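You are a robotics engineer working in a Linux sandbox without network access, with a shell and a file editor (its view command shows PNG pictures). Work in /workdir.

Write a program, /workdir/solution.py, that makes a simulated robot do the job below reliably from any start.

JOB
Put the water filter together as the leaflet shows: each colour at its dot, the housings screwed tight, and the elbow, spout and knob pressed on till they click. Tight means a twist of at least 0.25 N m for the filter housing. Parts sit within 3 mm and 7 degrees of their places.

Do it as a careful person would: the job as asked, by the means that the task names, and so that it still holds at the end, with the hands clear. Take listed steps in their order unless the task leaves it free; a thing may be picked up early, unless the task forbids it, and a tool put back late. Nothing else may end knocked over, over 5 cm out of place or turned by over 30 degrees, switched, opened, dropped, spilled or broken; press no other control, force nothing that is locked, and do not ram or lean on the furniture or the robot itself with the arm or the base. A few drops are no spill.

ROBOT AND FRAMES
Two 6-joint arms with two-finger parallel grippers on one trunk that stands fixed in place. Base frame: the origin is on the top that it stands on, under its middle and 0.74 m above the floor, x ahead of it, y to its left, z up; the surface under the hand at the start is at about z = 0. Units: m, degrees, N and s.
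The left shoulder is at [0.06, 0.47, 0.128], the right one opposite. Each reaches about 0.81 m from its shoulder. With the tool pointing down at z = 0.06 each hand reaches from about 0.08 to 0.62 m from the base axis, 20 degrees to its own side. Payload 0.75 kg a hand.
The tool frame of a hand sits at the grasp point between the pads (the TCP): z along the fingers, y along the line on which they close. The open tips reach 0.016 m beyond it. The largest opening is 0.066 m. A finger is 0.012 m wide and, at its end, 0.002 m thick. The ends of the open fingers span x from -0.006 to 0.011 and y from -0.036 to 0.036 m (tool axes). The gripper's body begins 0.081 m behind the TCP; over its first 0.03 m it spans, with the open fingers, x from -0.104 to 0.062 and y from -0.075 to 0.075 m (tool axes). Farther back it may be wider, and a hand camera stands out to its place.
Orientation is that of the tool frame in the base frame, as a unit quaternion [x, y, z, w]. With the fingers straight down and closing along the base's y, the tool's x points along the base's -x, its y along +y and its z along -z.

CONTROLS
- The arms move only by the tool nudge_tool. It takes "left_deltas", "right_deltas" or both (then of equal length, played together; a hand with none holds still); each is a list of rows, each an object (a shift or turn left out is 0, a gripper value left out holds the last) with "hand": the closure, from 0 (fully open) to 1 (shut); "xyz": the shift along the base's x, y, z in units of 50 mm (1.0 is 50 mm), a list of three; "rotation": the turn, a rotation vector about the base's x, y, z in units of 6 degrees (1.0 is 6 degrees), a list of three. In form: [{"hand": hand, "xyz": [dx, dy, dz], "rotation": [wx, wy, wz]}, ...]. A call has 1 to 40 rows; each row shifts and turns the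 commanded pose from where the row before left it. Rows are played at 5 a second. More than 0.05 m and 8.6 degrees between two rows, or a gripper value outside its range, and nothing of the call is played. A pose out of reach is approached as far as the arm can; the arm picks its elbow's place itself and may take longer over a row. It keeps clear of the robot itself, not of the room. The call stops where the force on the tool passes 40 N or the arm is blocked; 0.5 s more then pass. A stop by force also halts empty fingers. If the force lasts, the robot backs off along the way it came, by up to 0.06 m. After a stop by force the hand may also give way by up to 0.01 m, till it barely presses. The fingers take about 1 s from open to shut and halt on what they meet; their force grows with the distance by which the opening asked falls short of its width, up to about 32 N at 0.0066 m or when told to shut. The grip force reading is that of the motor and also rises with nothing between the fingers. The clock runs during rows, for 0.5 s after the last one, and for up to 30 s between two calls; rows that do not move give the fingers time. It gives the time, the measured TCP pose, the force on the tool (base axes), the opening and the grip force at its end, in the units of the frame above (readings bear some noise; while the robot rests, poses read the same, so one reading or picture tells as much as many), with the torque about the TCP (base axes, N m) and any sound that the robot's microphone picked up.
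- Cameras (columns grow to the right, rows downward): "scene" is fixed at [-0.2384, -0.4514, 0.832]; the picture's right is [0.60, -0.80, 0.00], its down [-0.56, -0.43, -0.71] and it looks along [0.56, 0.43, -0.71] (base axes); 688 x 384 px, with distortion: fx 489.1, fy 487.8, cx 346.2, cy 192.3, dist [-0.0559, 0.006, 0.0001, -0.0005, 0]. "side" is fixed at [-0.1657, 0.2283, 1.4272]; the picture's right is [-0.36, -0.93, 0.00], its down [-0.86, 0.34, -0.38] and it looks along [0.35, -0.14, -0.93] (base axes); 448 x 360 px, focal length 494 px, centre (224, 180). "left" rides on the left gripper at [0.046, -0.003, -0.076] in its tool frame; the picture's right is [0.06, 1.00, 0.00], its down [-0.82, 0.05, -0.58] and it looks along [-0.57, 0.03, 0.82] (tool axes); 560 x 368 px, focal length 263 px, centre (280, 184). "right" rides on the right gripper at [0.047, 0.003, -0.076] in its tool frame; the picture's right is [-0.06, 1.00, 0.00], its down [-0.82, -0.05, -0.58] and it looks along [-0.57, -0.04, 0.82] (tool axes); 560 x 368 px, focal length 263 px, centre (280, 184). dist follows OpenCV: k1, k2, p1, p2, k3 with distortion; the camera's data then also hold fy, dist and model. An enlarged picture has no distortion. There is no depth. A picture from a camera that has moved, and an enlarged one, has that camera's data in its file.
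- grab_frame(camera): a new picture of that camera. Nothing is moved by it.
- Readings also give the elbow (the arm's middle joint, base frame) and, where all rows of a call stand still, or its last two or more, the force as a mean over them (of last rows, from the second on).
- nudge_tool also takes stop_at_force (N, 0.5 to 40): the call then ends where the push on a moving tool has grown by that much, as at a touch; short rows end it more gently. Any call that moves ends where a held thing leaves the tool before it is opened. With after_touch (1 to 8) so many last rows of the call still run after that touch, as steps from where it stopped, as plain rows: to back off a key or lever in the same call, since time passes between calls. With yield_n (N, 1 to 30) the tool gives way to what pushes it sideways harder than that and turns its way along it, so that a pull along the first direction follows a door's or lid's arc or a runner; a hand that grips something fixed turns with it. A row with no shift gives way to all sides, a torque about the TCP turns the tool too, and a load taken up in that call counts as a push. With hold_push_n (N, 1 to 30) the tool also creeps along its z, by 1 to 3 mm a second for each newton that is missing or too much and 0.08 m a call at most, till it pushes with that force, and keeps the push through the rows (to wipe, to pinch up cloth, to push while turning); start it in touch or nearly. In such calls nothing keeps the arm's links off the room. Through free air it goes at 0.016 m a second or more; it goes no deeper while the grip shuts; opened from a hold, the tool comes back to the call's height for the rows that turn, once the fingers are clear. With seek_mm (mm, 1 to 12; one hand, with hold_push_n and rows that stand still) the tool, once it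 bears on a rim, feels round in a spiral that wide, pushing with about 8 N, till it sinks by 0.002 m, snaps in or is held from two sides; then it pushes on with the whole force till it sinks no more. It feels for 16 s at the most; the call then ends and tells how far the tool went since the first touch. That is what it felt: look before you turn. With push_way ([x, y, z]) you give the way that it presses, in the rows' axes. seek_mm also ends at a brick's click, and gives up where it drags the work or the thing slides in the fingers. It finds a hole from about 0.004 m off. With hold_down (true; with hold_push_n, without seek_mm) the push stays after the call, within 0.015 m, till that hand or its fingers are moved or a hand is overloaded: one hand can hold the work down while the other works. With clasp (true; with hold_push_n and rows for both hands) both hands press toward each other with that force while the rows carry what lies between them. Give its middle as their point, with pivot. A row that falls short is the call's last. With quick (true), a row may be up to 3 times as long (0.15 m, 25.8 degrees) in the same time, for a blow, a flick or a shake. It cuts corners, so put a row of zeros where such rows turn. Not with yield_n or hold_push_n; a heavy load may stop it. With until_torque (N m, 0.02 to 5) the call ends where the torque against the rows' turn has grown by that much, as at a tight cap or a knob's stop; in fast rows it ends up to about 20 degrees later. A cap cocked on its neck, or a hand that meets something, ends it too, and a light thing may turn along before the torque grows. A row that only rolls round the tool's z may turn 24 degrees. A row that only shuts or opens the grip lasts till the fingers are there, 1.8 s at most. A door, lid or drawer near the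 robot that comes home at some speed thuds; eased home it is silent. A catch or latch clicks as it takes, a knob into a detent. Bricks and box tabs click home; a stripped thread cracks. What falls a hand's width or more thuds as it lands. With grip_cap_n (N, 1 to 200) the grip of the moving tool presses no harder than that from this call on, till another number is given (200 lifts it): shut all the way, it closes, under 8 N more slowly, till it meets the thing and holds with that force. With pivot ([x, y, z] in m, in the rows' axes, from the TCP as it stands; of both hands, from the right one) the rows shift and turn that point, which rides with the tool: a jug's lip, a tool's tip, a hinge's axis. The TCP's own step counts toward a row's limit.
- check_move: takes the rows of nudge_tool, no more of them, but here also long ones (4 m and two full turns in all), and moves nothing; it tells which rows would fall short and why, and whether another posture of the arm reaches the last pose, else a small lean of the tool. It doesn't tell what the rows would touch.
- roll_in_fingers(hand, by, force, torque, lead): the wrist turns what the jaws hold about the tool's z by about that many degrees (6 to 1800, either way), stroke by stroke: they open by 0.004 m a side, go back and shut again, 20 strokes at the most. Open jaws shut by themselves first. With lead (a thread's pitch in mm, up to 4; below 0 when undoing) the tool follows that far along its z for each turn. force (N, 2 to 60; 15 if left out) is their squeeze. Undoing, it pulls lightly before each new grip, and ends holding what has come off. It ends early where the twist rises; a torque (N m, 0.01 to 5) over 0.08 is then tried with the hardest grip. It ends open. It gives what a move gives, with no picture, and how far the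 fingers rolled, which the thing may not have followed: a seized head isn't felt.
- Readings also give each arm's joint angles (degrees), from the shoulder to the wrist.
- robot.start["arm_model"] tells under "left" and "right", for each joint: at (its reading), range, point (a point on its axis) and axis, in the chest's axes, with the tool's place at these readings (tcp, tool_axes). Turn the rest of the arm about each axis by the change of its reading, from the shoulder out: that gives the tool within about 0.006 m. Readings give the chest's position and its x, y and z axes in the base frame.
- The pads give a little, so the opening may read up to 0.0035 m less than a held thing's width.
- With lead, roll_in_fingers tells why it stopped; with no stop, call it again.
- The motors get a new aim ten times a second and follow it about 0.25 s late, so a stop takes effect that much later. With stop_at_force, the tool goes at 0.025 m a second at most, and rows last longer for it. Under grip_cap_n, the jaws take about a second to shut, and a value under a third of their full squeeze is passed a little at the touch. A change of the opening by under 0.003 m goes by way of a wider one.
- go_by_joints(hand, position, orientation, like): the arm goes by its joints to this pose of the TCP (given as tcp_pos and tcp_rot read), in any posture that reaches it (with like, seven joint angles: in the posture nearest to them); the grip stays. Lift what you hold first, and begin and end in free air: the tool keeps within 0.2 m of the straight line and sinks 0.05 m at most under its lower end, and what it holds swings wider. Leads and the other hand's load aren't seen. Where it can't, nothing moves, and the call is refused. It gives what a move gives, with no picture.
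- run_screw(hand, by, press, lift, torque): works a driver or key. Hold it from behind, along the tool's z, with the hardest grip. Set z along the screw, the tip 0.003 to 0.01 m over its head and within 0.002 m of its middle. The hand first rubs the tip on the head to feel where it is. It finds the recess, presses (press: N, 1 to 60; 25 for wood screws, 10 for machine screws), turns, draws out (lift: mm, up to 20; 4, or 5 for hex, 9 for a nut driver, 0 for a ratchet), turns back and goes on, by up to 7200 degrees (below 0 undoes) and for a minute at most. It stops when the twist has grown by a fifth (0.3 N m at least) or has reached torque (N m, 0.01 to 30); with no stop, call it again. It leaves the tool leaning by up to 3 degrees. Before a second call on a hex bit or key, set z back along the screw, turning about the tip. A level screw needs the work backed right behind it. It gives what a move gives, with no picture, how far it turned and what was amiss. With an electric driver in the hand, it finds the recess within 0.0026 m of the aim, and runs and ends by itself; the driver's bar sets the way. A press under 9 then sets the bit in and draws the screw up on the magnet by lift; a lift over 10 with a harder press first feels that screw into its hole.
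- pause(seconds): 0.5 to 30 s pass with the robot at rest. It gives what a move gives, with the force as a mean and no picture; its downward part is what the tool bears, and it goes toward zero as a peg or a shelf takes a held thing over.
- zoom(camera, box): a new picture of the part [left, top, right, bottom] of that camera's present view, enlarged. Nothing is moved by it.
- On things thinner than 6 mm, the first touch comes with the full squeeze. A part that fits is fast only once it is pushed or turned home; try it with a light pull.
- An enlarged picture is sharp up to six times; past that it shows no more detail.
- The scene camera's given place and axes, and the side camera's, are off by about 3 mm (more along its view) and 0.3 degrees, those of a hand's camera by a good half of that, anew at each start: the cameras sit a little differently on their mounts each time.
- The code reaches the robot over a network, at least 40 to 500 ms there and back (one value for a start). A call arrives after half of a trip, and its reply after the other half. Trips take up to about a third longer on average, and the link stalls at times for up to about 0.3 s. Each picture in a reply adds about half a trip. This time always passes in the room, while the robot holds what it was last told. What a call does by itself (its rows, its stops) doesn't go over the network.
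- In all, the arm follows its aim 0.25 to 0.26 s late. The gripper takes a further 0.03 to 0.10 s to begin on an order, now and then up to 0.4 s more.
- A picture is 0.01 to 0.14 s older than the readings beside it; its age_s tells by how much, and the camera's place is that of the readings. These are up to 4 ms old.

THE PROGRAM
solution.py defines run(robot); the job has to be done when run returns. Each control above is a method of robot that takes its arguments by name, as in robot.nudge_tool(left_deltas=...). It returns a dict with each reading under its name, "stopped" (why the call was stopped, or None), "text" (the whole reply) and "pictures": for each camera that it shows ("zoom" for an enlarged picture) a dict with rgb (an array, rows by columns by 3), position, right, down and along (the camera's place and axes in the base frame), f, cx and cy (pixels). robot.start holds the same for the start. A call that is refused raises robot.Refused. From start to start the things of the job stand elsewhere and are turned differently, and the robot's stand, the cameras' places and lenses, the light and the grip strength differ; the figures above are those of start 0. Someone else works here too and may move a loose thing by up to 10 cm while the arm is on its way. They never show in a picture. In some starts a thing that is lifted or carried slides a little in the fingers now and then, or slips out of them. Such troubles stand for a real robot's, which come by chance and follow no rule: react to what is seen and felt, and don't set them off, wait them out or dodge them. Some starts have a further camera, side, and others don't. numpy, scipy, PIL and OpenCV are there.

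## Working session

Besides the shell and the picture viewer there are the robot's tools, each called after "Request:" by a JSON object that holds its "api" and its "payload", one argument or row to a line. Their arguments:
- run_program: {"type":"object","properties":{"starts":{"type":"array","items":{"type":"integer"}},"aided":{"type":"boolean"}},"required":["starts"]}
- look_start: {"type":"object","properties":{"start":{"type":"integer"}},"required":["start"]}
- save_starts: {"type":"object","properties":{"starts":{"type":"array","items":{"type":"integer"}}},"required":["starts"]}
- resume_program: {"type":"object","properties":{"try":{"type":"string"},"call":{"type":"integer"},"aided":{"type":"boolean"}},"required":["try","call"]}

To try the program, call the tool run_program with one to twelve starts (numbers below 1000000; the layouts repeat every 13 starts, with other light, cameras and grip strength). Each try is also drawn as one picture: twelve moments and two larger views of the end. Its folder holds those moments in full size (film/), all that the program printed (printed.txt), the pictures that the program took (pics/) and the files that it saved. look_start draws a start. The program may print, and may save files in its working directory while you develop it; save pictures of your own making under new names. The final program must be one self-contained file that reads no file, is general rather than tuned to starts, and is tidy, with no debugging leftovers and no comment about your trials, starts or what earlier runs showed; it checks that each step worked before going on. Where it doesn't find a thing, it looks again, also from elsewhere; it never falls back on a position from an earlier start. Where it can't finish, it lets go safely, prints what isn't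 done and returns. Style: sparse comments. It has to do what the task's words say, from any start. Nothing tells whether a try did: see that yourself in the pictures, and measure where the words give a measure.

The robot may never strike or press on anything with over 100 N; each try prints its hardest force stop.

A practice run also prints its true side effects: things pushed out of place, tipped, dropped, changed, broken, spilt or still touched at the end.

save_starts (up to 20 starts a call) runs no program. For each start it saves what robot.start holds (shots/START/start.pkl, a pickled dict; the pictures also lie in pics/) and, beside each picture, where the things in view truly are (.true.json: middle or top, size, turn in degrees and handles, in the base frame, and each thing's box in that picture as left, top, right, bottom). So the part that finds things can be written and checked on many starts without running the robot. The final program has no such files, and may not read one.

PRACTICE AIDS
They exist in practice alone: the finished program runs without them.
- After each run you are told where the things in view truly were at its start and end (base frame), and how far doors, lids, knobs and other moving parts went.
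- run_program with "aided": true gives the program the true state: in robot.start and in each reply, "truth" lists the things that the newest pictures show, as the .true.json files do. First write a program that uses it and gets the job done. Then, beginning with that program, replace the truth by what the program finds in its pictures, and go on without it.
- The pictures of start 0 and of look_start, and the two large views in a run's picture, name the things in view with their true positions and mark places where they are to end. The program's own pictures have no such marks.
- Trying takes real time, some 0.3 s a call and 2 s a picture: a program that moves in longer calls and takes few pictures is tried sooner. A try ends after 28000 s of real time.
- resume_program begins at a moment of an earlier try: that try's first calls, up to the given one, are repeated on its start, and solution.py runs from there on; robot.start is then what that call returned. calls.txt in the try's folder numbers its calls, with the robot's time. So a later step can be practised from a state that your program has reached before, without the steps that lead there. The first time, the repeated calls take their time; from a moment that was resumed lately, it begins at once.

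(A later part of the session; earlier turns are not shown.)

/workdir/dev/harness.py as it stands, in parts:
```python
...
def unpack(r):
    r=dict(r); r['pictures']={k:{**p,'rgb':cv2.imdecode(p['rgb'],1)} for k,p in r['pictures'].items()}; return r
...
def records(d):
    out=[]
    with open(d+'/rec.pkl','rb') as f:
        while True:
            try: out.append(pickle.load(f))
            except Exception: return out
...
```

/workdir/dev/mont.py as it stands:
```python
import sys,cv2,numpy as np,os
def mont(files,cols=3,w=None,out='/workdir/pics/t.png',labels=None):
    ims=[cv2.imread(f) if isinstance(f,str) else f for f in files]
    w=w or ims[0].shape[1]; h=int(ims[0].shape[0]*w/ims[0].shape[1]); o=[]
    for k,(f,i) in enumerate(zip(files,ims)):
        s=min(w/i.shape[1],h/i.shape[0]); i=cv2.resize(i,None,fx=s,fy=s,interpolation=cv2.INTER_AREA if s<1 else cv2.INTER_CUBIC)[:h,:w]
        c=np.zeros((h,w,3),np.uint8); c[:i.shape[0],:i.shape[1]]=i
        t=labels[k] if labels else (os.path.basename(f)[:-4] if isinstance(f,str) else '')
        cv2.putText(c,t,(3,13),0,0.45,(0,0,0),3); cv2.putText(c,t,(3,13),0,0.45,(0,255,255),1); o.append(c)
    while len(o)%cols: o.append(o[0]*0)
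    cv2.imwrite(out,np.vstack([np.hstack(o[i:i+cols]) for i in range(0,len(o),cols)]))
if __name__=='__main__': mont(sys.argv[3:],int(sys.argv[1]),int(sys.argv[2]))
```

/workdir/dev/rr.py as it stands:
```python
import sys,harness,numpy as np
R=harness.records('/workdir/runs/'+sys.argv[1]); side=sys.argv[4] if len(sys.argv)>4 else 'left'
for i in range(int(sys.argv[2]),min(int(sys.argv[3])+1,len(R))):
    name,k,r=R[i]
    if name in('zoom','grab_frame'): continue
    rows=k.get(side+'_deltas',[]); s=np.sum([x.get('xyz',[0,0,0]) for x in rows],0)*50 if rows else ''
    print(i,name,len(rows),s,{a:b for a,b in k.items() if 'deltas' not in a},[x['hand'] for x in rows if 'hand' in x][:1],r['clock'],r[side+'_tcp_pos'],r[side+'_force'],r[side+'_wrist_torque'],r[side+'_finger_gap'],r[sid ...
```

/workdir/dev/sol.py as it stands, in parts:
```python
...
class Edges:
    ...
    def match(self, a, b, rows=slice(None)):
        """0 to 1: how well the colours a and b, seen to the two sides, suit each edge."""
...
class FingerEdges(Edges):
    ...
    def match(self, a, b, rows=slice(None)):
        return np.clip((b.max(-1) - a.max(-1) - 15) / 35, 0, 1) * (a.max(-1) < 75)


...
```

```bash
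cd /workdir/runs/037_start13; grep -v ' trim \|  low \|  turn\|^ck' out.txt | awk -F@ '$1>=1560 && $1<=1697' | cut -c1-200; cd fits; ls | sed -n 250,275p | tr '\n' ' '; python /workdir/dev/mont.py 3 500 25[2-9]_*.jpg 260*.jpg
```

```text
1563@1600 PLAN flow limiter [-100.,-42.] left True 0.13 0.00 0.00 [179.5,40.9,8.9]
1568@1608[236] sight flow limiter 0.88 [-1.2,-0.5,-1.5] z -1.50 tilt 0.55
1571@1610[237] sight flow limiter 0.87 [-0.2,-0.,-0.3] z -1.79 tilt 0.68
1574@1613 grip -1.56 [0.1,2.6,-1.6] [0.2,2.3,-1.9] gap 12.90 23.30
1578@1616[238] held flow limiter 0.82 [0.745,0.176,-0.247] [-0.3,0.4,0.]
1578@1616[239] base 0.37 10.33 [-0.1,0.7,-0.5] [0.41,0.021,-1.592]
1590@1627 enter -0.42 [-0.1,-0.3,4.6] 1.75 [-1.5,0.8,1.4]
1592@1627[240] held flow limiter 0.65 [-1.3,-0.1,1.8] [0.1,2.2,-0.1]
1596@1631 down 0.63 [-4.,4.7,11.6]
1599@1634[241] base 0.61 10.66 [-0.3,0.4,1.] [0.409,0.022,-1.594]
1600@1634[242] seated flow limiter 0.71 [1.264,0.878,-1.336] [0.592,-0.731,-0.008]
1600@1634 DONE flow limiter
1600@1634 PLAN check valve [100.,-42.] right True 0.31 0.45 0.00 [315.6,-45.8,20.]
1605@1643[243] sight check valve 0.91 [-2.7,0.4,0.9] z 12.03 tilt 0.97
1608@1645[244] sight check valve 0.89 [-0.1,-0.1,0.1] z 12.12 tilt 1.33
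1611@1648 grip 0.80 [0.88,0.277,0.806] [0.953,0.168,-0.332] gap 12.70 24.00
1615@1654[245] held check valve 0.88 [-0.8,-0.,-0.2] [0.343,0.383,-0.062]
1615@1654[246] base 0.55 12.74 [-0.1,-0.5,-0.8] [0.41,0.02,-1.594]
1620@1658 enter 0.18 [0.3,0.6,5.2] 1.50 [0.2,-1.4,0.4]
1622@1658[247] held check valve 0.84 [-0.4,0.2,0.4] [0.913,1.408,0.161]
1627@1662 down 0.53 [-4.4,-5.6,14.3]
1630@1665[248] base 0.57 6.63 [-0.2,-0.,0.8] [0.41,0.02,-1.592]
1631@1665[249] seated check valve 0.90 [-0.8,0.,-1.1] [-0.7,-0.9,0.]
1631@1665 DONE check valve
1631@1665 PLAN elbow [-100.,-42.] right False 3.04 39.68 52.00 [183.2,-154.6,19.8]
1635@1672[250] sight elbow 0.45 [3.4,-1.5,0.] z 19.32 tilt 87.56
1638@1673[251] sight elbow 0.64 [-0.5,0.3,-2.8] z 16.48 tilt 78.98
1641@1676 grip -0.52 [-0.2,-0.7,-0.5] [-1.5,-0.7,-1.3] gap 31.50 23.70
1645@1682[252] held elbow 0.39 [1.479,0.166,-1.338] [-1.,1.5,0.5]
1650@1689 PLAN elbow [-100.,-42.] left True 0.52 8.00 8.00 [258.,1.9,31.]
1655@1698[253] sight elbow 0.55 [-4.1,1.9,1.9] z 13.94 tilt 0.18
1658@1699[254] sight elbow 0.48 [0.1,0.1,-0.2] z 13.73 tilt 0.09
1663@1704 grip 0.44 [-0.7,0.2,0.4] [-1.1,-0.3,-1.7] gap 32.00 24.00
1667@1708[255] held elbow 0.58 [1.317,0.097,0.013] [-0.,-0.8,1.8]
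1667@1708[256] base 0.53 2.19 [-0.1,0.3,0.2] [0.41,0.021,-1.591]
1680@1719 enter 13.37 [1.3,-1.6,25.6] 1.04 [-1.5,4.1,23.5]
1682@1719[257] held elbow 0.49 [-0.1,-0.,0.1] [0.1,0.6,-1.1]
1685@1721[258] held elbow 0.51 [-0.6,-0.2,0.8] [0.7,-1.1,-1.7]
1685@1721[259] base 0.53 5.55 [0.,0.3,0.2] [0.41,0.021,-1.592]
1697@1731 enter 14.03 [1.,-1.2,26.2] 0.92 [-2.5,3.3,22.8]
250_sight.jpg 251_sight.jpg 252_held.jpg 253_sight.jpg 254_sight.jpg 255_held.jpg 256_base.jpg 257_held.jpg 258_held.jpg 259_base.jpg 260_held.jpg 261_held.jpg 262_base.jpg 263_held.jpg 264_held.jpg 265_base.jpg 266_held.jpg 267_held.jpg 268_base.jpg 269_held.jpg 270_base.jpg 271_seated.jpg 272_base.jpg 273_seated.jpg 274_sight.jpg 275_sight.jpg 
```

View /workdir/pics/t.png

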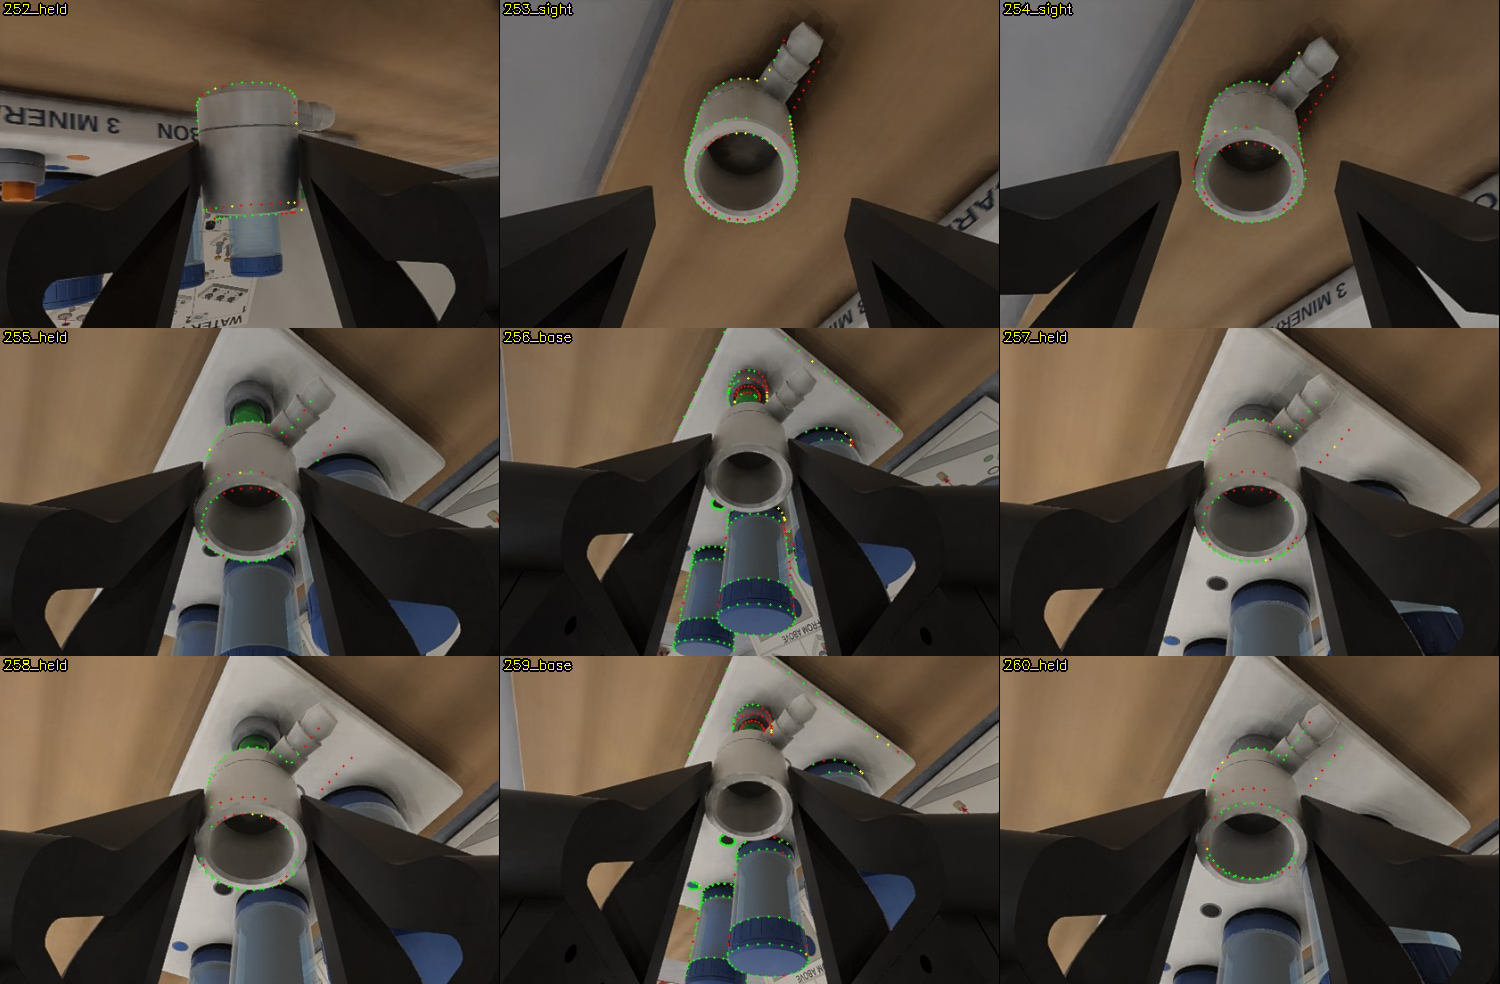

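```bash
cd /workdir/runs; grep 'found elbow' 037_start13/out.txt; for s in 19 23; do echo == $s; grep -v ' trim \|  low \|  turn\|^ck' 037_start$s/out.txt | awk -F@ '$1>=835 && $1<=1010' | cut -c1-180; done
```

```text
92@74 found elbow 0.59 [183.2,-154.6,19.8] 88.60
3388@3039 found elbow 0.70 [458.5,229.5,31.1] 179.76
== 19
840@1294 screwed 0.46 0 5.00
841@1294[139] base 0.55 2.90 [0.1,0.3,0.6] [0.353,0.016,-1.56]
842@1294[140] seated housing 0.57 [-0.2,-0.8,-0.6] [-1.3,0.6,0.]
842@1294 DONE housing
842@1294 PLAN housing [85.,31.] right False 1.78 46.15 44.00 [386.,-464.3,23.9]
847@1304[141] sight housing 0.84 [1.9,2.3,4.9] z 28.76 tilt 90.89
850@1307[142] sight housing 0.83 [-0.5,-0.4,-0.2] z 28.55 tilt 90.87
855@1315 grip -0.81 [0.,1.3,-0.9] [-0.7,2.,-1.3] gap 53.20 32.90
858@1320 TROUBLE the right arm was stopped: stopped in row 9 (right hand): the held thing left the tool; the commanded pose is now the measured one [375.7,472.9,286.1,66.] [404.1,-
871@1338 found housing 0.75 [491.6,-493.,22.] 90.01
871@1338 PLAN housing [85.,31.] right False 1.82 60.14 30.00 [491.6,-493.,22.]
875@1346[143] sight housing 0.00 [6.8,58.2,-0.8] z 21.18 tilt 88.79
875@1346 TROUBLE the housing is not where it was [375.9,472.9,286.5,66.] [485.2,-559.8,44.3,65.8]
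890@1369 found housing 0.70 [490.8,-492.5,23.1] 90.03
890@1369 PLAN housing [85.,31.] right False 1.80 60.16 30.00 [490.8,-492.5,23.1]
894@1377[144] sight housing 0.09 [7.4,39.9,3.6] z 26.72 tilt 92.55
894@1377 TROUBLE the housing is not where it was [375.9,473.,286.6,66.] [483.2,-558.8,44.,65.8]
963@1441 found housing 0.69 [490.,-493.4,22.3] 89.87
963@1441 PLAN housing [85.,31.] right False 1.81 59.99 30.00 [490.,-493.4,22.3]
967@1467[145] sight housing 0.04 [10.2,56.7,-1.8] z 20.38 tilt 86.79
967@1467 TROUBLE the housing is not where it was [381.4,471.4,287.4,66.] [482.7,-560.5,45.7,65.8]
== 23
836@985 PLAN housing [85.,31.] right True 1.81 70.00 20.00 [439.6,-318.7,39.]
840@994[139] sight housing 0.02 [-30.7,34.3,0.4] z 39.40 tilt 90.65
840@994 TROUBLE the housing is not where it was [376.9,473.4,289.6,66.3] [487.1,-366.1,55.5,65.9]
855@1014 found housing 0.64 [439.7,-316.2,37.6] 90.09
855@1014 PLAN housing [85.,31.] right True 1.93 70.17 20.00 [439.7,-316.2,37.6]
859@1021[140] sight housing 0.01 [-50.2,53.2,-0.5] z 37.21 tilt 89.31
859@1021 TROUBLE the housing is not where it was [376.3,473.3,289.9,66.3] [483.9,-362.7,51.4,65.9]
875@1046 ASTRAY [-9.,0.9,2.9] [-0.4,0.1,-0.6] [-4.2,3.1,-1.9]
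927@1074 found housing 0.65 [439.5,-316.5,37.2] 90.40
927@1074 PLAN housing [85.,31.] right True 1.98 70.48 20.00 [439.5,-316.5,37.2]
931@1089[141] sight housing 0.00 [-167.4,180.,-0.6] z 36.90 tilt 89.40
931@1089 TROUBLE the housing is not where it was [386.8,471.5,285.,66.3] [485.5,-362.2,51.1,65.9]
997@1140 found housing 0.64 [439.3,-316.4,37.4] 90.42
997@1140 PLAN housing [85.,31.] right True 1.98 70.50 20.00 [439.3,-316.4,37.4]
1001@1156[142] sight housing 0.00 [-147.5,161.9,-0.6] z 37.13 tilt 89.48
1001@1156 TROUBLE the housing is not where it was [387.,470.5,285.5,66.3] [484.7,-364.,52.1,65.9]
```

```bash
cd /workdir/runs; python /workdir/dev/mont.py 3 500 037_start19/fits/14[1345]_*.jpg 037_start23/fits/1{39,40}_*.jpg 037_start13/fits/25[01]_*.jpg; cd /workdir/dev; cat > t26.py <<'E'
import sys,harness,cv2
from ds import *
# wide pictures before given call numbers
fs=[]
for a in sys.argv[1:]:
    run,n=a.split(':'); R=harness.records('/workdir/runs/'+run); n=int(n)
    while R[n][0]!='grab_frame': n-=1
    p=list(harness.unpack(R[n][2])['pictures'].values())[0]
    f=f'/tmp/w_{run[-2:]}_{n}.png'; cv2.imwrite(f,p['rgb'][:,:,::-1]); fs.append(f)
print(' '.join(fs))
E
python t26.py 037_start19:875 037_start23:840 > /tmp/fs; cd /workdir/runs;  python /workdir/dev/mont.py 3 500 037_start19/fits/14[13]_*.jpg $(cat /tmp/fs) 037_start13/fits/25[01]_*.jpg
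```

```text
(no output)
```

View /workdir/pics/t.png

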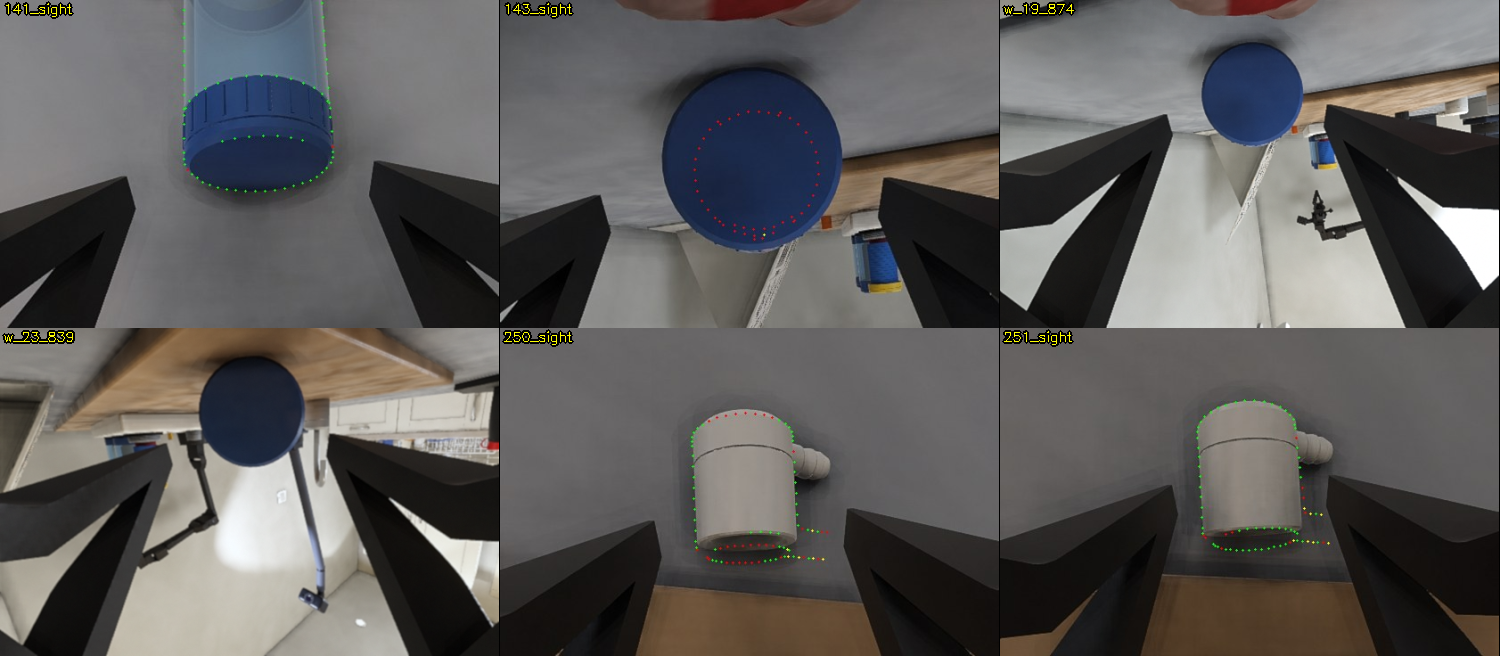

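```bash
cd /workdir/runs; for s in 13 14 16 17 18 19 21 24; do echo == $s; grep -v ' trim \|  low \|  turn\|^ck' 037_start$s/out.txt | grep -B5 -A3 'held thing left' | grep 'PLAN\|left the\|found' | sed 's/stopped in row/row/; s/the held.*measured one//; s/TROUBLE the//' | cut -c1-170 | head -6; done; cd /workdir/dev; python rr.py 037_start17 463 467; python rr.py 037_start24 781 785
```

```text
== 13
1151@1000 PLAN housing [0.,31.] right True 1.47 29.05 29.00 [451.,-255.1,56.3]
Trouble: the right arm was stopped: row 8 (right hand): .
1165@1013  right arm was stopped: row 8 (right hand):  [374.2,473.,285.2,58.2] [458.6,-242.8,233.1,0.]
1181@1031 found housing 0.64 [451.9,-249.4,55.8] 0.11
1181@1031 PLAN housing [0.,31.] right True 1.47 28.98 29.00 [451.9,-249.4,55.8]
Trouble: the left arm was stopped: row 10 (left hand): .
== 14
Trouble: the left arm was stopped: row 1 (left hand): .
249@227  left arm was stopped: row 1 (left hand):  [436.5,18.8,73.6,0.] [373.9,-463.9,285.4,66.2]
== 16
91@80 found spout 0.77 [172.2,-230.8,18.5] 0.37
91@80 PLAN seal [-85.,31.] left True 0.15 0.18 0.00 [247.,206.,14.7]
Trouble: the left arm was stopped: row 9 (left hand): .
104@120  left arm was stopped: row 9 (left hand):  [321.,151.6,117.8,0.] [374.4,-470.6,284.1,66.2]
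== 17
452@429 PLAN mineral cartridge [85.,31.] left False 1.78 36.87 52.00 [481.2,464.,16.1]
Trouble: the left arm was stopped: row 13 (left hand): .
466@444  left arm was stopped: row 13 (left hand):  [473.,378.1,234.8,0.] [369.6,-467.3,289.8,43.8]
== 18
126@153 PLAN seal [0.,31.] left True 0.41 7.71 8.00 [287.9,465.7,2.7]
Trouble: the left arm was stopped: row 14 (left hand): .
139@171  left arm was stopped: row 14 (left hand):  [451.5,301.3,160.9,0.2] [376.5,-473.7,287.3,66.]
152@188 found seal 0.65 [386.3,396.4,14.4] 0.20
152@188 PLAN seal [0.,31.] left True 0.36 7.86 8.00 [386.3,396.4,14.4]
== 19
842@1294 PLAN housing [85.,31.] right False 1.78 46.15 44.00 [386.,-464.3,23.9]
Trouble: the right arm was stopped: row 9 (right hand): .
858@1320  right arm was stopped: row 9 (right hand):  [375.7,472.9,286.1,66.] [404.1,-452.3,141.1,0.]
871@1338 found housing 0.75 [491.6,-493.,22.] 90.01
871@1338 PLAN housing [85.,31.] right False 1.82 60.14 30.00 [491.6,-493.,22.]
== 21
1140@1494 PLAN spout [100.,-42.] right True 0.80 9.59 10.00 [191.1,-252.,18.3]
Trouble: the right arm was stopped: row 2 (right hand): .
1154@1512  right arm was stopped: row 2 (right hand):  [366.7,463.,287.8,46.7] [191.7,-254.2,46.2,0.]
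1172@1535 found spout 0.56 [82.1,-301.4,18.7] 0.68
1172@1535 PLAN spout [100.,-42.] right True 1.08 8.61 8.00 [82.1,-301.4,18.7]
== 24
769@1092 PLAN housing [-85.,31.] left True 0.13 8.00 8.00 [258.3,-19.7,56.5]
Trouble: the left arm was stopped: row 11 (left hand): .
784@1118  left arm was stopped: row 11 (left hand):  [366.,36.3,219.3,0.] [372.3,-464.2,287.7,66.]
463 nudge_tool 1 [0 0 0] {} [1.0] 439.2 [0.4769, 0.4492, 0.0322] [0.5, -1.2, 2.5] [0.01, 0.07, 0.02] 0.0346 33.7 None {}
464 nudge_tool 3 [ 5.052 -3.758 31.287] {} [] 440.6 [0.4774, 0.4488, 0.0514] [0.2, -1.0, -2.0] [-0.04, -0.1, -0.04] 0.0346 33.0 None {}
465 nudge_tool 35 [-290.056 -480.156   29.535] {} [] 443.7 [0.4673, 0.3764, 0.2533] [2.3, -1.0, 1.1] [-0.11, -0.05, 0.02] 0.0 23.8 stopped in row 13 (left hand): the held thing left the tool; the commanded pose is now the measured one {'heard': 'thud', 'stopped in row 13 (left hand)': 'the held thing left the tool; the commanded pose is now the measured one'}
466 go_by_joints 0  {'hand': 'left', 'position': [0.46697133681911007, 0.3765749931058965, 0.26325170446744484], 'like': [-26.05193780681165, 11.544558148457451, 0.0, 74.86477344540937, 28.52994548334478, 96.37544277744739, 84.27650780249384], 'orientation': [0.7813802314696066, 0.5737960506149531, 0.20950540357981107, -0.12771261503096173]} [] 444.5 [0.4666, 0.3769, 0.2531] [-2.1, 0.7, -0.6] [0.0, -0.05, -0.03] 0.0 23.7 None {}
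467 go_by_joints 0  {'hand': 'left', 'position': [0.4662778723171852, 0.3770715090413437, 0.2630282656177426], 'like': [-25.962034784071708, 11.531192193230067, 0.0, 74.87859700877851, 28.378611713031006, 96.56193439838052, 84.30389239947067], 'orientation': [0.7811668440677626, 0.5746168798318749, 0.20745257725289784, -0.12867490560565023]} [] 445.3 [0.4666, 0.3769, 0.2531] [-0.6, -0.2, -0.2] [0.08, -0.04, -0.02] 0.0 23.7 None {}
781 nudge_tool 1 [0 0 0] {} [1.0] 1112.4 [0.26, -0.0204, 0.0945] [-0.9, 1.5, 3.6] [0.03, -0.09, 0.07] 0.0534 23.2 None {}
782 nudge_tool 3 [ 3.157 -3.14  40.499] {} [] 1113.9 [0.2625, -0.0212, 0.1148] [-0.7, 0.0, -1.8] [-0.09, -0.02, 0.04] 0.0534 22.6 None {}
783 nudge_tool 13 [171.438 126.641 109.188] {} [] 1116.9 [0.3691, 0.0364, 0.2396] [-3.4, 1.7, -1.6] [0.01, -0.16, -0.03] 0.0 18.5 stopped in row 11 (left hand): the held thing left the tool; the commanded pose is now the measured one {'heard': 'thud', 'stopped in row 11 (left hand)': 'the held thing left the tool; the commanded pose is now the measured one'}
784 go_by_joints 0  {'hand': 'left', 'position': [0.36815840119990373, 0.03774724148042439, 0.25514652485452544], 'like': [-54.999435852741634, 37.583585534716185, 0.0, 31.14310050903576, 1.3332929501260042, 104.8288341039586, 0.2899132801180559], 'orientation': [0.4593442146990831, 0.8851342746405877, -0.024053956570931956, 0.07043873545320883]} [] 1118.0 [0.3674, 0.0336, 0.2372] [3.5, -5.3, 1.6] [0.03, 0.03, 0.0] 0.0 18.1 None {}
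785 go_by_joints 0  {'hand': 'left', 'position': [0.36650462202101436, 0.03489479134366619, 0.2528141940409195], 'like': [-55.28772947490652, 37.69117626252945, 0.0, 31.44046928020655, 1.2379070570499444, 104.37717118354972, 0.3215362332371075], 'orientation': [0.46210986962548295, 0.8836666109793971, -0.025086203616379626, 0.07041641444310731]} [] 1119.1 [0.3676, 0.0338, 0.2373] [0.4, -0.5, 0.0] [0.03, 0.05, -0.05] 0.0 18.2 None {}
```

```bash
cd /workdir/runs; ls 037_start17 037_start17/film | head -40; python /workdir/dev/mont.py 2 750 $(ls 037_start17/pics/*side* | head -1) $(ls 037_start17/pics/*scene* | head -1)  $(ls 037_start17/film/* | tail -1) $(ls 037_start24/film/* | tail -1)
```

```text
037_start17:
calls.txt
ck
film
film.png
fits
notes.pkl
out.txt
pics
printed.txt
rec.pkl
solution.py

037_start17/film:
00_0s.png
01_45s.png
02_101s.png
03_143s.png
04_233s.png
05_356s.png
06_546s.png
07_716s.png
08_884s.png
09_1033s.png
10_1271s.png
11_1565s.pngTraceback (most recent call last):
  File "/workdir/dev/mont.py", line 12, in <module>
    if __name__=='__main__': mont(sys.argv[3:],int(sys.argv[1]),int(sys.argv[2]))
                             ~~~~^^^^^^^^^^^^^^^^^^^^^^^^^^^^^^^^^^^^^^^^^^^^^^^^
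  File "/workdir/dev/mont.py", line 4, in mont
    w=w or ims[0].shape[1]; h=int(ims[0].shape[0]*w/ims[0].shape[1]); o=[]
                                  ^^^^^^^^^^^^
AttributeError: 'NoneType' object has no attribute 'shape'
```

View /workdir/pics/t.png

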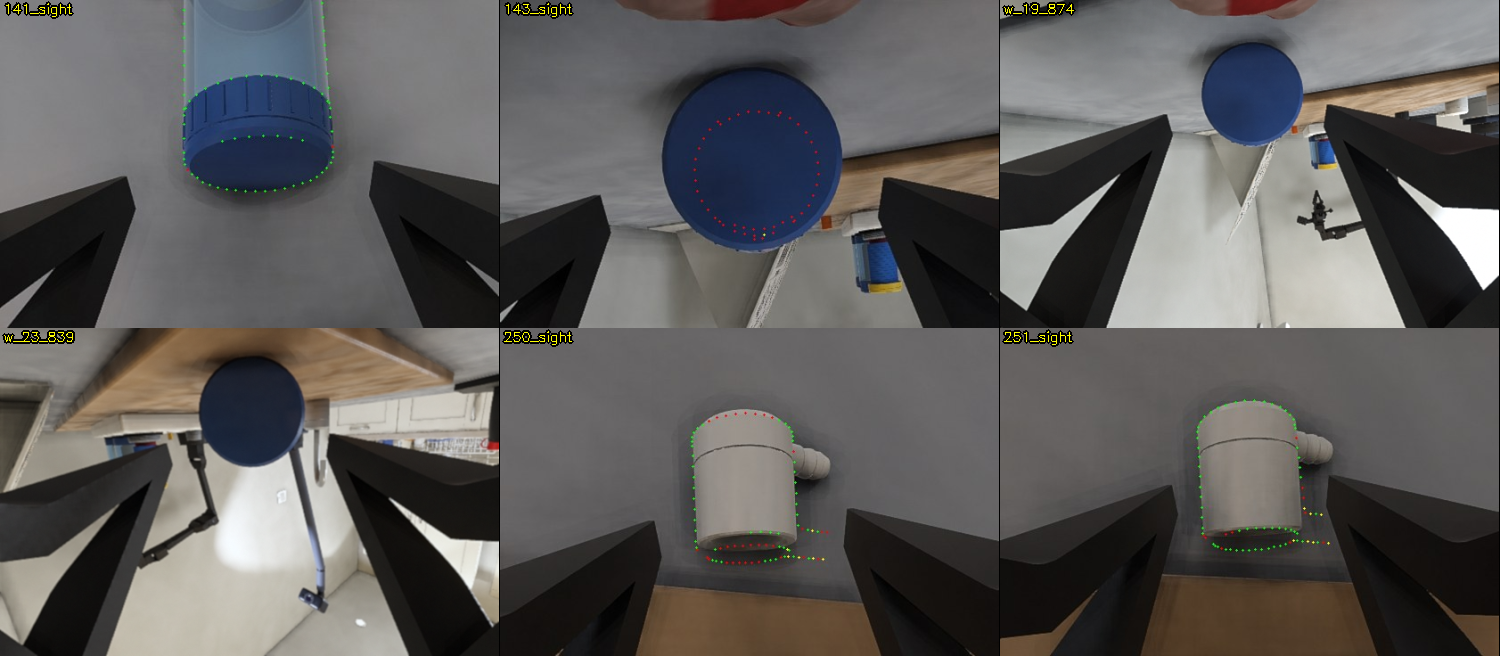

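```bash
cd /workdir/runs; python /workdir/dev/mont.py 2 750 $(ls 037_start17/pics/*side*.png | head -1) $(ls 037_start17/pics/*scene*.png | head -1)  $(ls 037_start17/film/*.png | tail -1) $(ls 037_start24/film/*.png | tail -1)
```

```text
(no output)
```

View /workdir/pics/t.png

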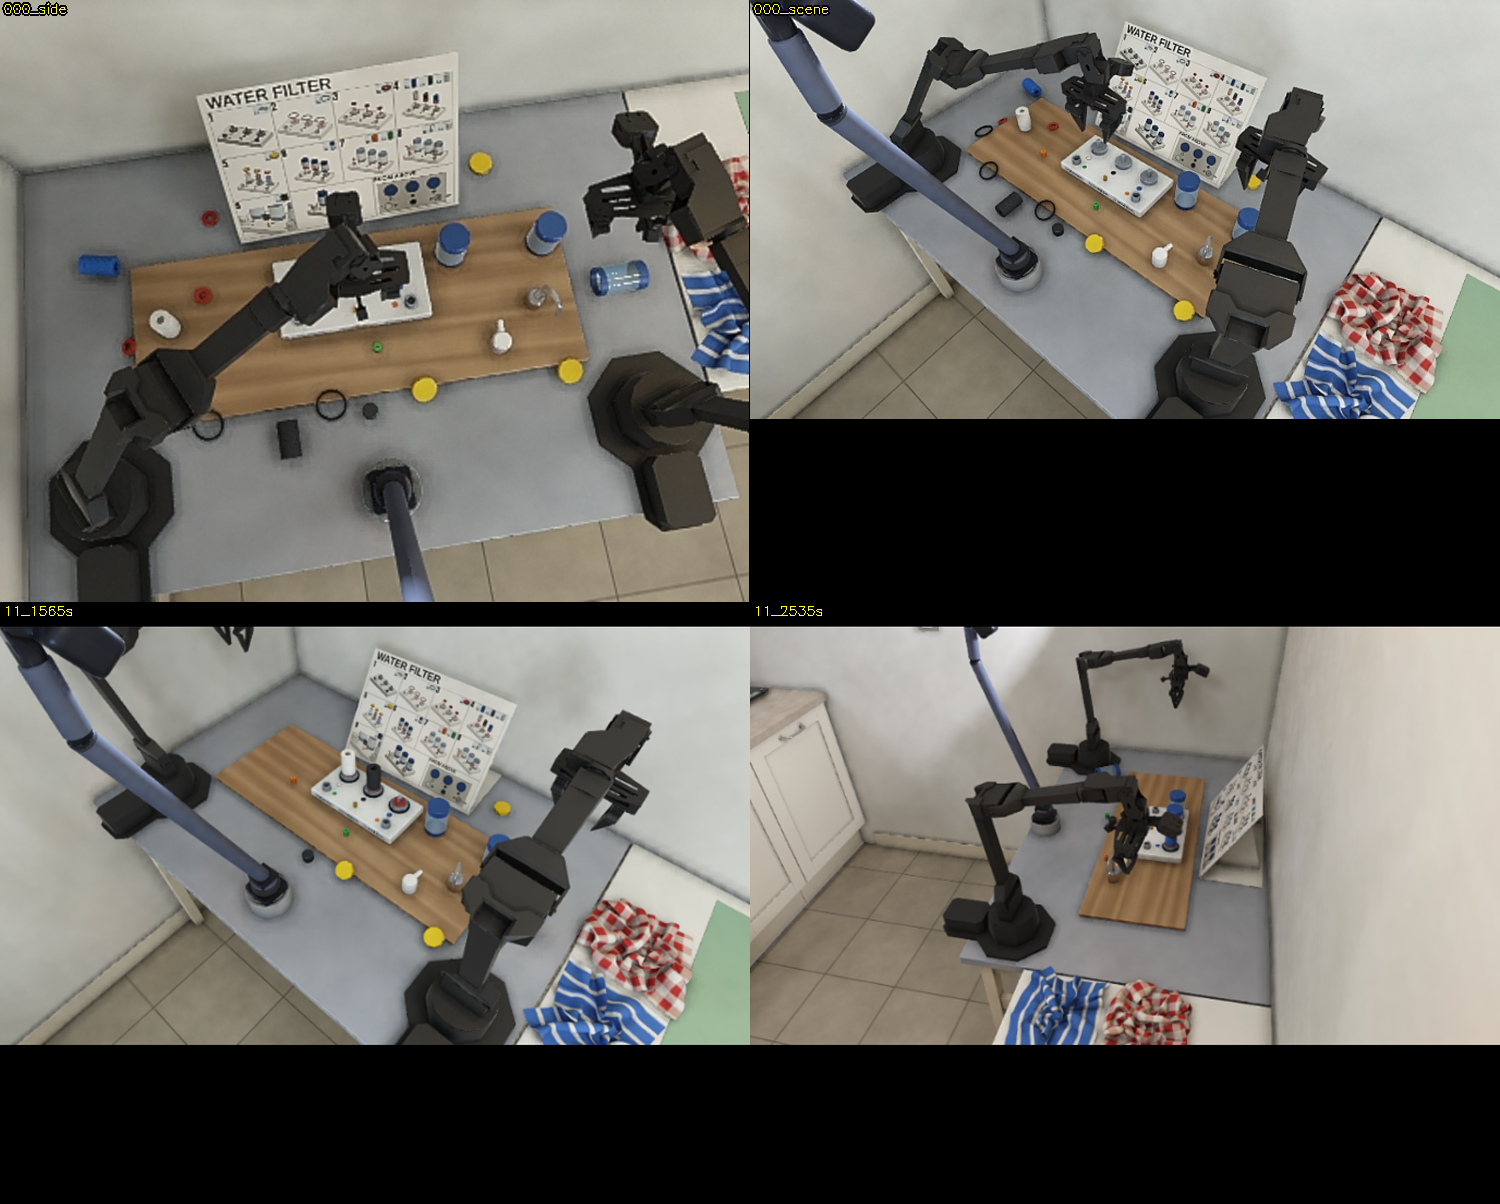

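```bash
cd /workdir/runs; grep -v ' trim \|  low \|  turn\|^ck' 037_start19/out.txt | awk -F@ '$1>=1530 && $1<=1760' | cut -c1-150; grep -v ' trim \|  low \|  turn\|^ck' 037_start13/out.txt | awk -F@ '$1>=1990 && $1<=2115' | grep -v held | cut -c1-150
```

```text
1602@2225 TROUBLE no housing is to be seen [360.5,361.7,288.3,66.] [365.7,-365.1,285.5,65.8]
1611@2259[153] base 0.71 4.65 [0.,0.1,0.6] [0.352,0.017,-1.564]
1612@2259[154] seated housing 0.09 [1.,-0.9,-1.7] [-0.7,-0.8,-0.]
1615@2262[155] base 0.75 1.73 [-0.,0.,0.6] [0.352,0.017,-1.563]
1616@2262[156] seated cap 0.62 [-0.9,1.1,-2.6] [-0.2,0.3,-0.]
1619@2267[157] base 0.76 7.64 [0.,-0.6,1.1] [0.352,0.017,-1.564]
1620@2267[158] seated cap 0.69 [-1.4,0.3,-2.9] [-0.4,0.3,-0.]
1623@2272[159] base 0.70 1.97 [0.205,-0.172,0.324] [0.353,0.017,-1.563]
1624@2272[160] seated mineral cartridge 0.02 [-0.3,0.2,0.4] [0.398,0.511,0.009]
1627@2276[161] base 0.70 5.17 [0.1,-0.5,0.7] [0.352,0.017,-1.564]
1628@2276[162] seated mineral cartridge 0.02 [-0.5,0.9,1.4] [1.7,1.2,0.1]
1631@2281[163] base 0.54 1.95 [0.23,-0.1,0.4] [0.353,0.017,-1.564]
1632@2281[164] seated washer 0.00 [0.,0.,0.] [0.,0.,0.]
1635@2286[165] base 0.62 5.40 [-0.1,-0.5,-0.1] [0.352,0.017,-1.563]
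1636@2286[166] seated washer 0.00 [0.,0.,0.] [0.,0.,0.]
1639@2291[167] base 0.55 3.12 [0.234,-0.17,0.649] [0.353,0.017,-1.563]
1640@2291[168] seated seal 0.44 [-0.,0.1,-1.9] [-0.6,-0.5,-0.]
1640@2291 DONE seal
1759@2420 TROUBLE no washer is to be seen [359.6,361.,285.2,66.] [365.2,-363.1,286.,65.8]
1990@1989[311] base 0.67 9.54 [-0.2,0.9,-0.] [0.41,0.02,-1.592]
1991@1989[312] seated flow limiter 0.37 [-1.5,-0.2,-2.5] [-3.,6.8,-0.1]
1994@1992[313] base 0.62 1.11 [-0.1,0.2,0.1] [0.409,0.021,-1.593]
1995@1992[314] seated flow limiter 0.30 [-0.1,-0.2,0.4] [-1.1,0.3,0.]
2113@2060 TROUBLE no flow limiter is to be seen [358.,362.9,282.7,65.6] [356.7,-350.2,288.9,65.9]
```

```bash
cd /workdir/runs; python - <<'E'
import re,glob,numpy as np,collections
np.set_printoptions(precision=1,suppress=True,linewidth=200)
D=collections.defaultdict(list)
for f in sorted(glob.glob('037_*/out.txt')):
    L=[l for l in open(f) if ' trim ' not in l and '  low ' not in l]
    fresh=False
    for i,l in enumerate(L):
        if ' enter ' in l or ' screwed' in l: fresh=True
        m=re.match(r'(\d+)@\d+\[(\d+)\] seated (.*?) (-?[\d.]+) (\[.*?\]) (\[.*?\])',l)
        if m:
            D[m[3],fresh].append((f[9:11],int(m[2]),float(m[4]),*eval(m[5]),*eval(m[6])[:2],'TROUBLE' in L[i+1])); fresh=False
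for k,v in sorted(D.items()):
    a=np.array([x[2:-1] for x in v]); 
    print(k,len(v),'score %.2f..%.2f'%(a[:,0].min(),np.median(a[:,0])),'med',np.median(a[:,1:],0),'z',np.percentile(a[:,3],[0,10,90,100]),'xy',np.percentile(np.hypot(a[:,1],a[:,2]),[50,90,100]),'tilt',np.percentile(np.hypot(a[:,4],a[:,5]),[50,90,100]))
    if k[1]:
        for x in v:
            if x[-1]: print('    ',x)
E
for s in 13 14 19; do echo == $s; grep -v ' trim \|  low \|  turn\|^ck' 037_start$s/out.txt | grep -B9 'TROUBLE the washer is not in its seat' | grep 'PLAN\|held\|enter\|seated' | cut -c1-150; done
```

```text
('cap', False) 7 score 0.51..0.62 med [-0.3  0.4 -2.1 -0.2  0.2] z [-2.9 -2.8 -1.9 -1.7] xy [0.7 1.4 1.4] tilt [0.4 0.5 0.6]
('cap', True) 33 score 0.82..0.86 med [-0.2  0.3 -1.4 -0.3  0.1] z [-2.4 -1.8 -0.7  0.2] xy [0.8 1.4 1.6] tilt [0.4 0.5 0.8]
('carbon cartridge', False) 11 score 0.73..0.75 med [ 0.4  0.   0.3  0.2 -0.8] z [0.1 0.1 0.6 1. ] xy [0.4 0.9 1.1] tilt [0.8 0.9 0.9]
('carbon cartridge', True) 12 score 0.49..0.69 med [-0.1  0.2  0.2  0.2 -0.3] z [-1.5 -0.5  0.7  1.1] xy [0.4 0.6 1.1] tilt [0.7 1.  1.2]
('check valve', True) 10 score 0.34..0.90 med [-0.6 -0.1 -0.9 -0.8 -0.2] z [-1.8 -1.5  0.1  2.4] xy [0.6 0.8 0.8] tilt [1.1 2.3 3.6]
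('elbow', True) 7 score 0.59..0.63 med [-0.5  0.  -0.6  0.3  0.2] z [-0.8 -0.8  0.   0.5] xy [0.6 0.8 0.8] tilt [0.4 0.6 0.7]
('flow limiter', False) 11 score 0.30..0.33 med [-0.3 -0.1 -0.5 -0.8  0.5] z [-2.2 -1.2  0.3  0.4] xy [0.4 0.6 0.6] tilt [1.2 2.2 2.4]
('flow limiter', True) 16 score 0.29..0.55 med [ 0.1  0.  -1.4 -0.2  0.8] z [-2.5 -1.8 -0.1  0.6] xy [0.4 1.5 1.5] tilt [1.2 5.4 9. ]
('housing', False) 6 score 0.06..0.09 med [ 0.7 -0.6  1.4 -0.8 -0.5] z [-1.7 -0.8  3.3  4.3] xy [1.4 2.4 2.9] tilt [1.8 3.1 3.7]
('housing', True) 60 score 0.54..0.69 med [ 0.   0.1 -0.6 -0.4  0.1] z [-1.5 -1.   0.3  0.8] xy [0.7 1.1 1.5] tilt [0.4 1.  1.7]
('knob', True) 7 score 0.53..0.56 med [-1.2 -0.1 -1.3 -0.4  4.1] z [-2.  -1.9 -0.4  0.3] xy [1.3 1.7 1.8] tilt [4.5 5.5 6.1]
('mineral cartridge', False) 13 score 0.00..0.00 med [0. 0. 0. 0. 0.] z [0.  0.  0.3 1.4] xy [0.  0.3 1. ] tilt [0.  0.5 2.1]
('mineral cartridge', True) 11 score 0.48..0.79 med [ 0.  -0.   0.8  0.1 -0.1] z [-0.4  0.1  1.2  1.3] xy [0.4 0.9 1.5] tilt [0.4 1.6 1.7]
('seal', False) 40 score 0.07..0.51 med [ 0.   0.  -1.2 -0.4 -0.4] z [-2.2 -1.9 -0.5  1.5] xy [0.4 0.8 1.2] tilt [0.7 7.3 8. ]
('seal', True) 36 score 0.66..0.76 med [ 0.   0.  -0.7 -0.3  0. ] z [-1.4 -1.1 -0.3  0.1] xy [0.5 0.9 1.2] tilt [0.5 0.8 1.3]
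('sediment cartridge', False) 11 score 0.80..0.82 med [ 0.1  0.2 -0.6 -0.2 -0.3] z [-1.1 -0.7 -0.2 -0.1] xy [0.2 0.5 0.6] tilt [0.4 0.4 0.4]
('sediment cartridge', True) 12 score 0.69..0.77 med [ 0.3 -0.1  0.  -0.2 -0.1] z [-0.6 -0.4  0.5  1. ] xy [0.5 0.8 1.1] tilt [0.3 0.6 1.3]
('spout', True) 8 score 0.60..0.78 med [ 0.8  0.6 -2.3  0.3 -0.4] z [-2.6 -2.5 -0.5  0.1] xy [1.  1.9 2.1] tilt [0.6 1.5 2.2]
('washer', False) 53 score 0.00..0.25 med [ 0.   0.   0.  -0.1  0. ] z [-2.2 -0.7  0.9  5.7] xy [0.2 0.5 1.1] tilt [0.5 1.1 7.1]
('washer', True) 42 score 0.00..0.84 med [ 0.  -0.2  0.1  0.6 -0.1] z [-1.5 -0.6  1.2  7.4] xy [0.4 0.8 0.9] tilt [1.6 3.  8.8]
== 13
327@308[35] held washer 0.87 [-0.6,0.1,1.1] [0.2,1.6,-0.1]
339@319 enter 1.87 [0.4,-0.7,20.9] 2.54 [-4.,4.1,6.8]
341@319[37] held washer 0.90 [-0.5,-0.,0.5] [0.1,5.5,-0.1]
345@323[39] seated washer 0.05 [-0.1,-0.3,-1.5] [-0.7,0.6,-0.]
590@513[72] held washer 0.62 [0.1,0.1,0.5] [-0.1,0.9,0.]
595@517 enter -0.21 [-0.3,-1.3,18.8] 2.10 [-0.5,0.2,5.1]
597@517[74] held washer 0.74 [-0.1,-0.1,0.] [-0.1,-0.4,-0.]
601@520[76] seated washer 0.63 [0.1,-0.2,5.9] [3.1,-3.4,-0.]
784@650 enter 2.41 [0.9,0.6,21.4] 0.46 [-5.5,-7.2,14.]
786@650[94] held washer 0.31 [-5.1,0.3,7.2] [0.4,-3.,0.5]
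789@652[95] held washer 0.47 [-5.,-0.1,4.8] [-0.7,10.2,2.]
802@663 enter 0.55 [-0.1,-2.6,19.5] 2.79 [5.2,4.2,9.3]
804@663[97] held washer 0.33 [2.4,0.5,-1.1] [1.5,6.3,-2.3]
808@666[99] seated washer 0.00 [0.,0.,0.] [0.,0.,0.]
== 14
310@279[49] held washer 0.74 [0.3,0.111,0.426] [0.1,0.9,0.]
318@286 enter -2.20 [-0.5,0.,16.8] 2.97 [-2.4,1.1,1.6]
320@286[51] held washer 0.67 [-1.2,-0.2,1.] [0.6,-4.2,0.9]
324@288[53] seated washer 0.72 [0.8,-0.3,6.9] [1.338,-0.179,0.021]
483@390[68] held washer 0.71 [-0.1,0.1,1.1] [0.299,0.369,-0.123]
492@398 enter -1.04 [-0.,-0.6,18.] 1.60 [-0.6,-1.,2.8]
494@398[70] held washer 0.74 [-1.6,-0.2,2.6] [-0.8,0.1,0.]
498@400[72] seated washer 0.71 [0.2,-0.4,7.4] [-0.1,-5.6,-0.3]
== 19
298@418[41] held washer 0.83 [-0.8,-0.1,0.4] [0.1,0.4,-0.]
303@424 enter 0.77 [0.1,0.2,19.8] 1.23 [0.,0.4,0.4]
305@424[43] held washer 0.79 [0.2,0.,-2.2] [-0.3,-0.8,-0.1]
309@429[45] seated washer 0.84 [-0.8,0.2,-0.8] [3.9,7.9,-0.2]
```

```bash
cd /workdir/runs; python /workdir/dev/mont.py 4 400 037_start13/fits/0{37,39,74,76,97,99}_*.jpg 037_start14/fits/0{51,53,70,72}_*.jpg 037_start19/fits/0{43,45}_*.jpg;  grep -v ' trim \|  low \|  turn\|^ck' 037_start25/out.txt | awk -F@ '$1>=1080' | grep -v ' base ' | cut -c1-150 | head -48
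```

```text
1081@1595[182] sight spout 0.76 [-0.4,-0.4,0.2] z 11.65 tilt 0.21
1087@1604 grip -0.80 [1.479,0.828,-0.776] [1.381,0.889,-1.204] gap 31.80 32.50
1091@1610[183] held spout 0.90 [-0.3,-0.1,-0.2] [-0.2,1.3,-0.5]
1100@1623 enter -0.32 [-0.3,0.1,11.9] 0.53 [-0.9,-0.8,-0.2]
1102@1623[185] held spout 0.89 [0.2,0.,-0.1] [0.,0.1,0.]
1106@1629 press [0.276,0.833,1.04] [-0.2,0.1,0.6]
1107@1630 press [0.643,1.359,0.187] [0.1,-0.1,2.4]
1108@1631 HEARD snap
1108@1631 press [0.433,1.03,-0.607] [-7.2,-7.8,5.1]
1112@1635[187] seated spout 0.79 [1.6,0.8,-0.9] [0.8,-2.,1.]
1112@1635 DONE spout
1112@1635 PLAN knob [0.,-42.] right True 0.44 0.07 0.00 [150.4,-38.,10.1]
1116@1642[188] sight knob 0.35 [0.5,-2.5,-0.7] z -0.55 tilt 0.38
1119@1644[189] sight knob 0.45 [0.2,-0.4,-2.1] z -2.65 tilt 0.58
1124@1651 grip 0.85 [-0.6,0.3,0.8] [-0.7,0.4,0.5] gap 26.80 33.10
1128@1659[190] held knob 0.60 [-0.1,-0.3,1.1] [0.911,-1.265,-0.629]
1138@1673 enter -0.68 [-0.2,1.2,8.8] 0.63 [0.1,0.4,0.6]
1140@1673[192] held knob 0.58 [1.157,0.175,-0.876] [-0.2,12.2,1.]
Trouble: the knob does not go in.
1141@1676 TROUBLE the knob does not go in [368.8,477.5,284.,27.4] [414.6,-50.6,75.,26.8]
1149@1687[193] held knob 0.78 [0.1,0.1,0.] [-0.3,0.1,-0.1]
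1160@1702 PLAN knob [0.,-42.] right True 0.43 0.00 0.00 [499.7,-281.2,10.]
1164@1707[194] sight knob 0.59 [-0.4,0.1,0.3] z 0.32 tilt 0.27
1167@1709[195] sight knob 0.56 [-0.3,-0.,-0.1] z 0.21 tilt 0.35
1170@1714 grip 0.05 [0.1,-0.,0.] [0.2,-0.3,-1.] gap 27.10 33.10
1174@1721[196] held knob 0.48 [-0.2,-0.2,-0.8] [-0.,-5.4,-0.1]
1181@1730 enter -0.74 [-0.4,1.1,8.8] 0.43 [-1.9,-1.5,-0.4]
1183@1730[198] held knob 0.62 [2.1,-0.,-2.4] [-0.7,22.2,2.]
Trouble: the knob does not go in.
1184@1733 TROUBLE the knob does not go in [370.8,477.,315.3,65.4] [414.8,-49.7,74.9,27.1]
1189@1742[199] held knob 0.77 [-0.3,0.1,0.4] [0.3,-5.4,0.6]
1201@1758 PLAN knob [0.,-42.] right True 0.52 10.00 10.00 [504.5,-279.2,10.]
1205@1764[200] sight knob 0.59 [0.327,0.501,0.099] z 0.10 tilt 0.15
1208@1766[201] sight knob 0.51 [0.,-0.5,-0.8] z -0.73 tilt 0.03
1213@1773 grip -1.90 [-1.5,-0.1,-2.] [-1.1,-0.2,-2.3] gap 26.60 32.40
1217@1778[202] held knob 0.50 [-0.1,-0.,-0.2] [0.1,-1.6,0.1]
1223@1786 enter -0.30 [0.8,-0.3,9.2] 1.31 [-0.1,-0.4,1.8]
1225@1786[204] held knob 0.73 [1.1,-0.,-1.8] [0.1,-6.6,0.3]
1227@1790 press [1.9,-1.8,1.1] [-0.5,-0.2,1.8]
1228@1791 press [2.,-2.,-1.3] [-0.8,-1.,2.5]
1229@1792 HEARD snap
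1229@1792 press [1.8,-1.8,-2.] [-4.,-3.4,4.2]
1233@1795[206] seated knob 0.79 [0.239,-0.637,0.253] [0.844,0.149,-0.038]
1233@1795 DONE knob
The filter is put together.
```

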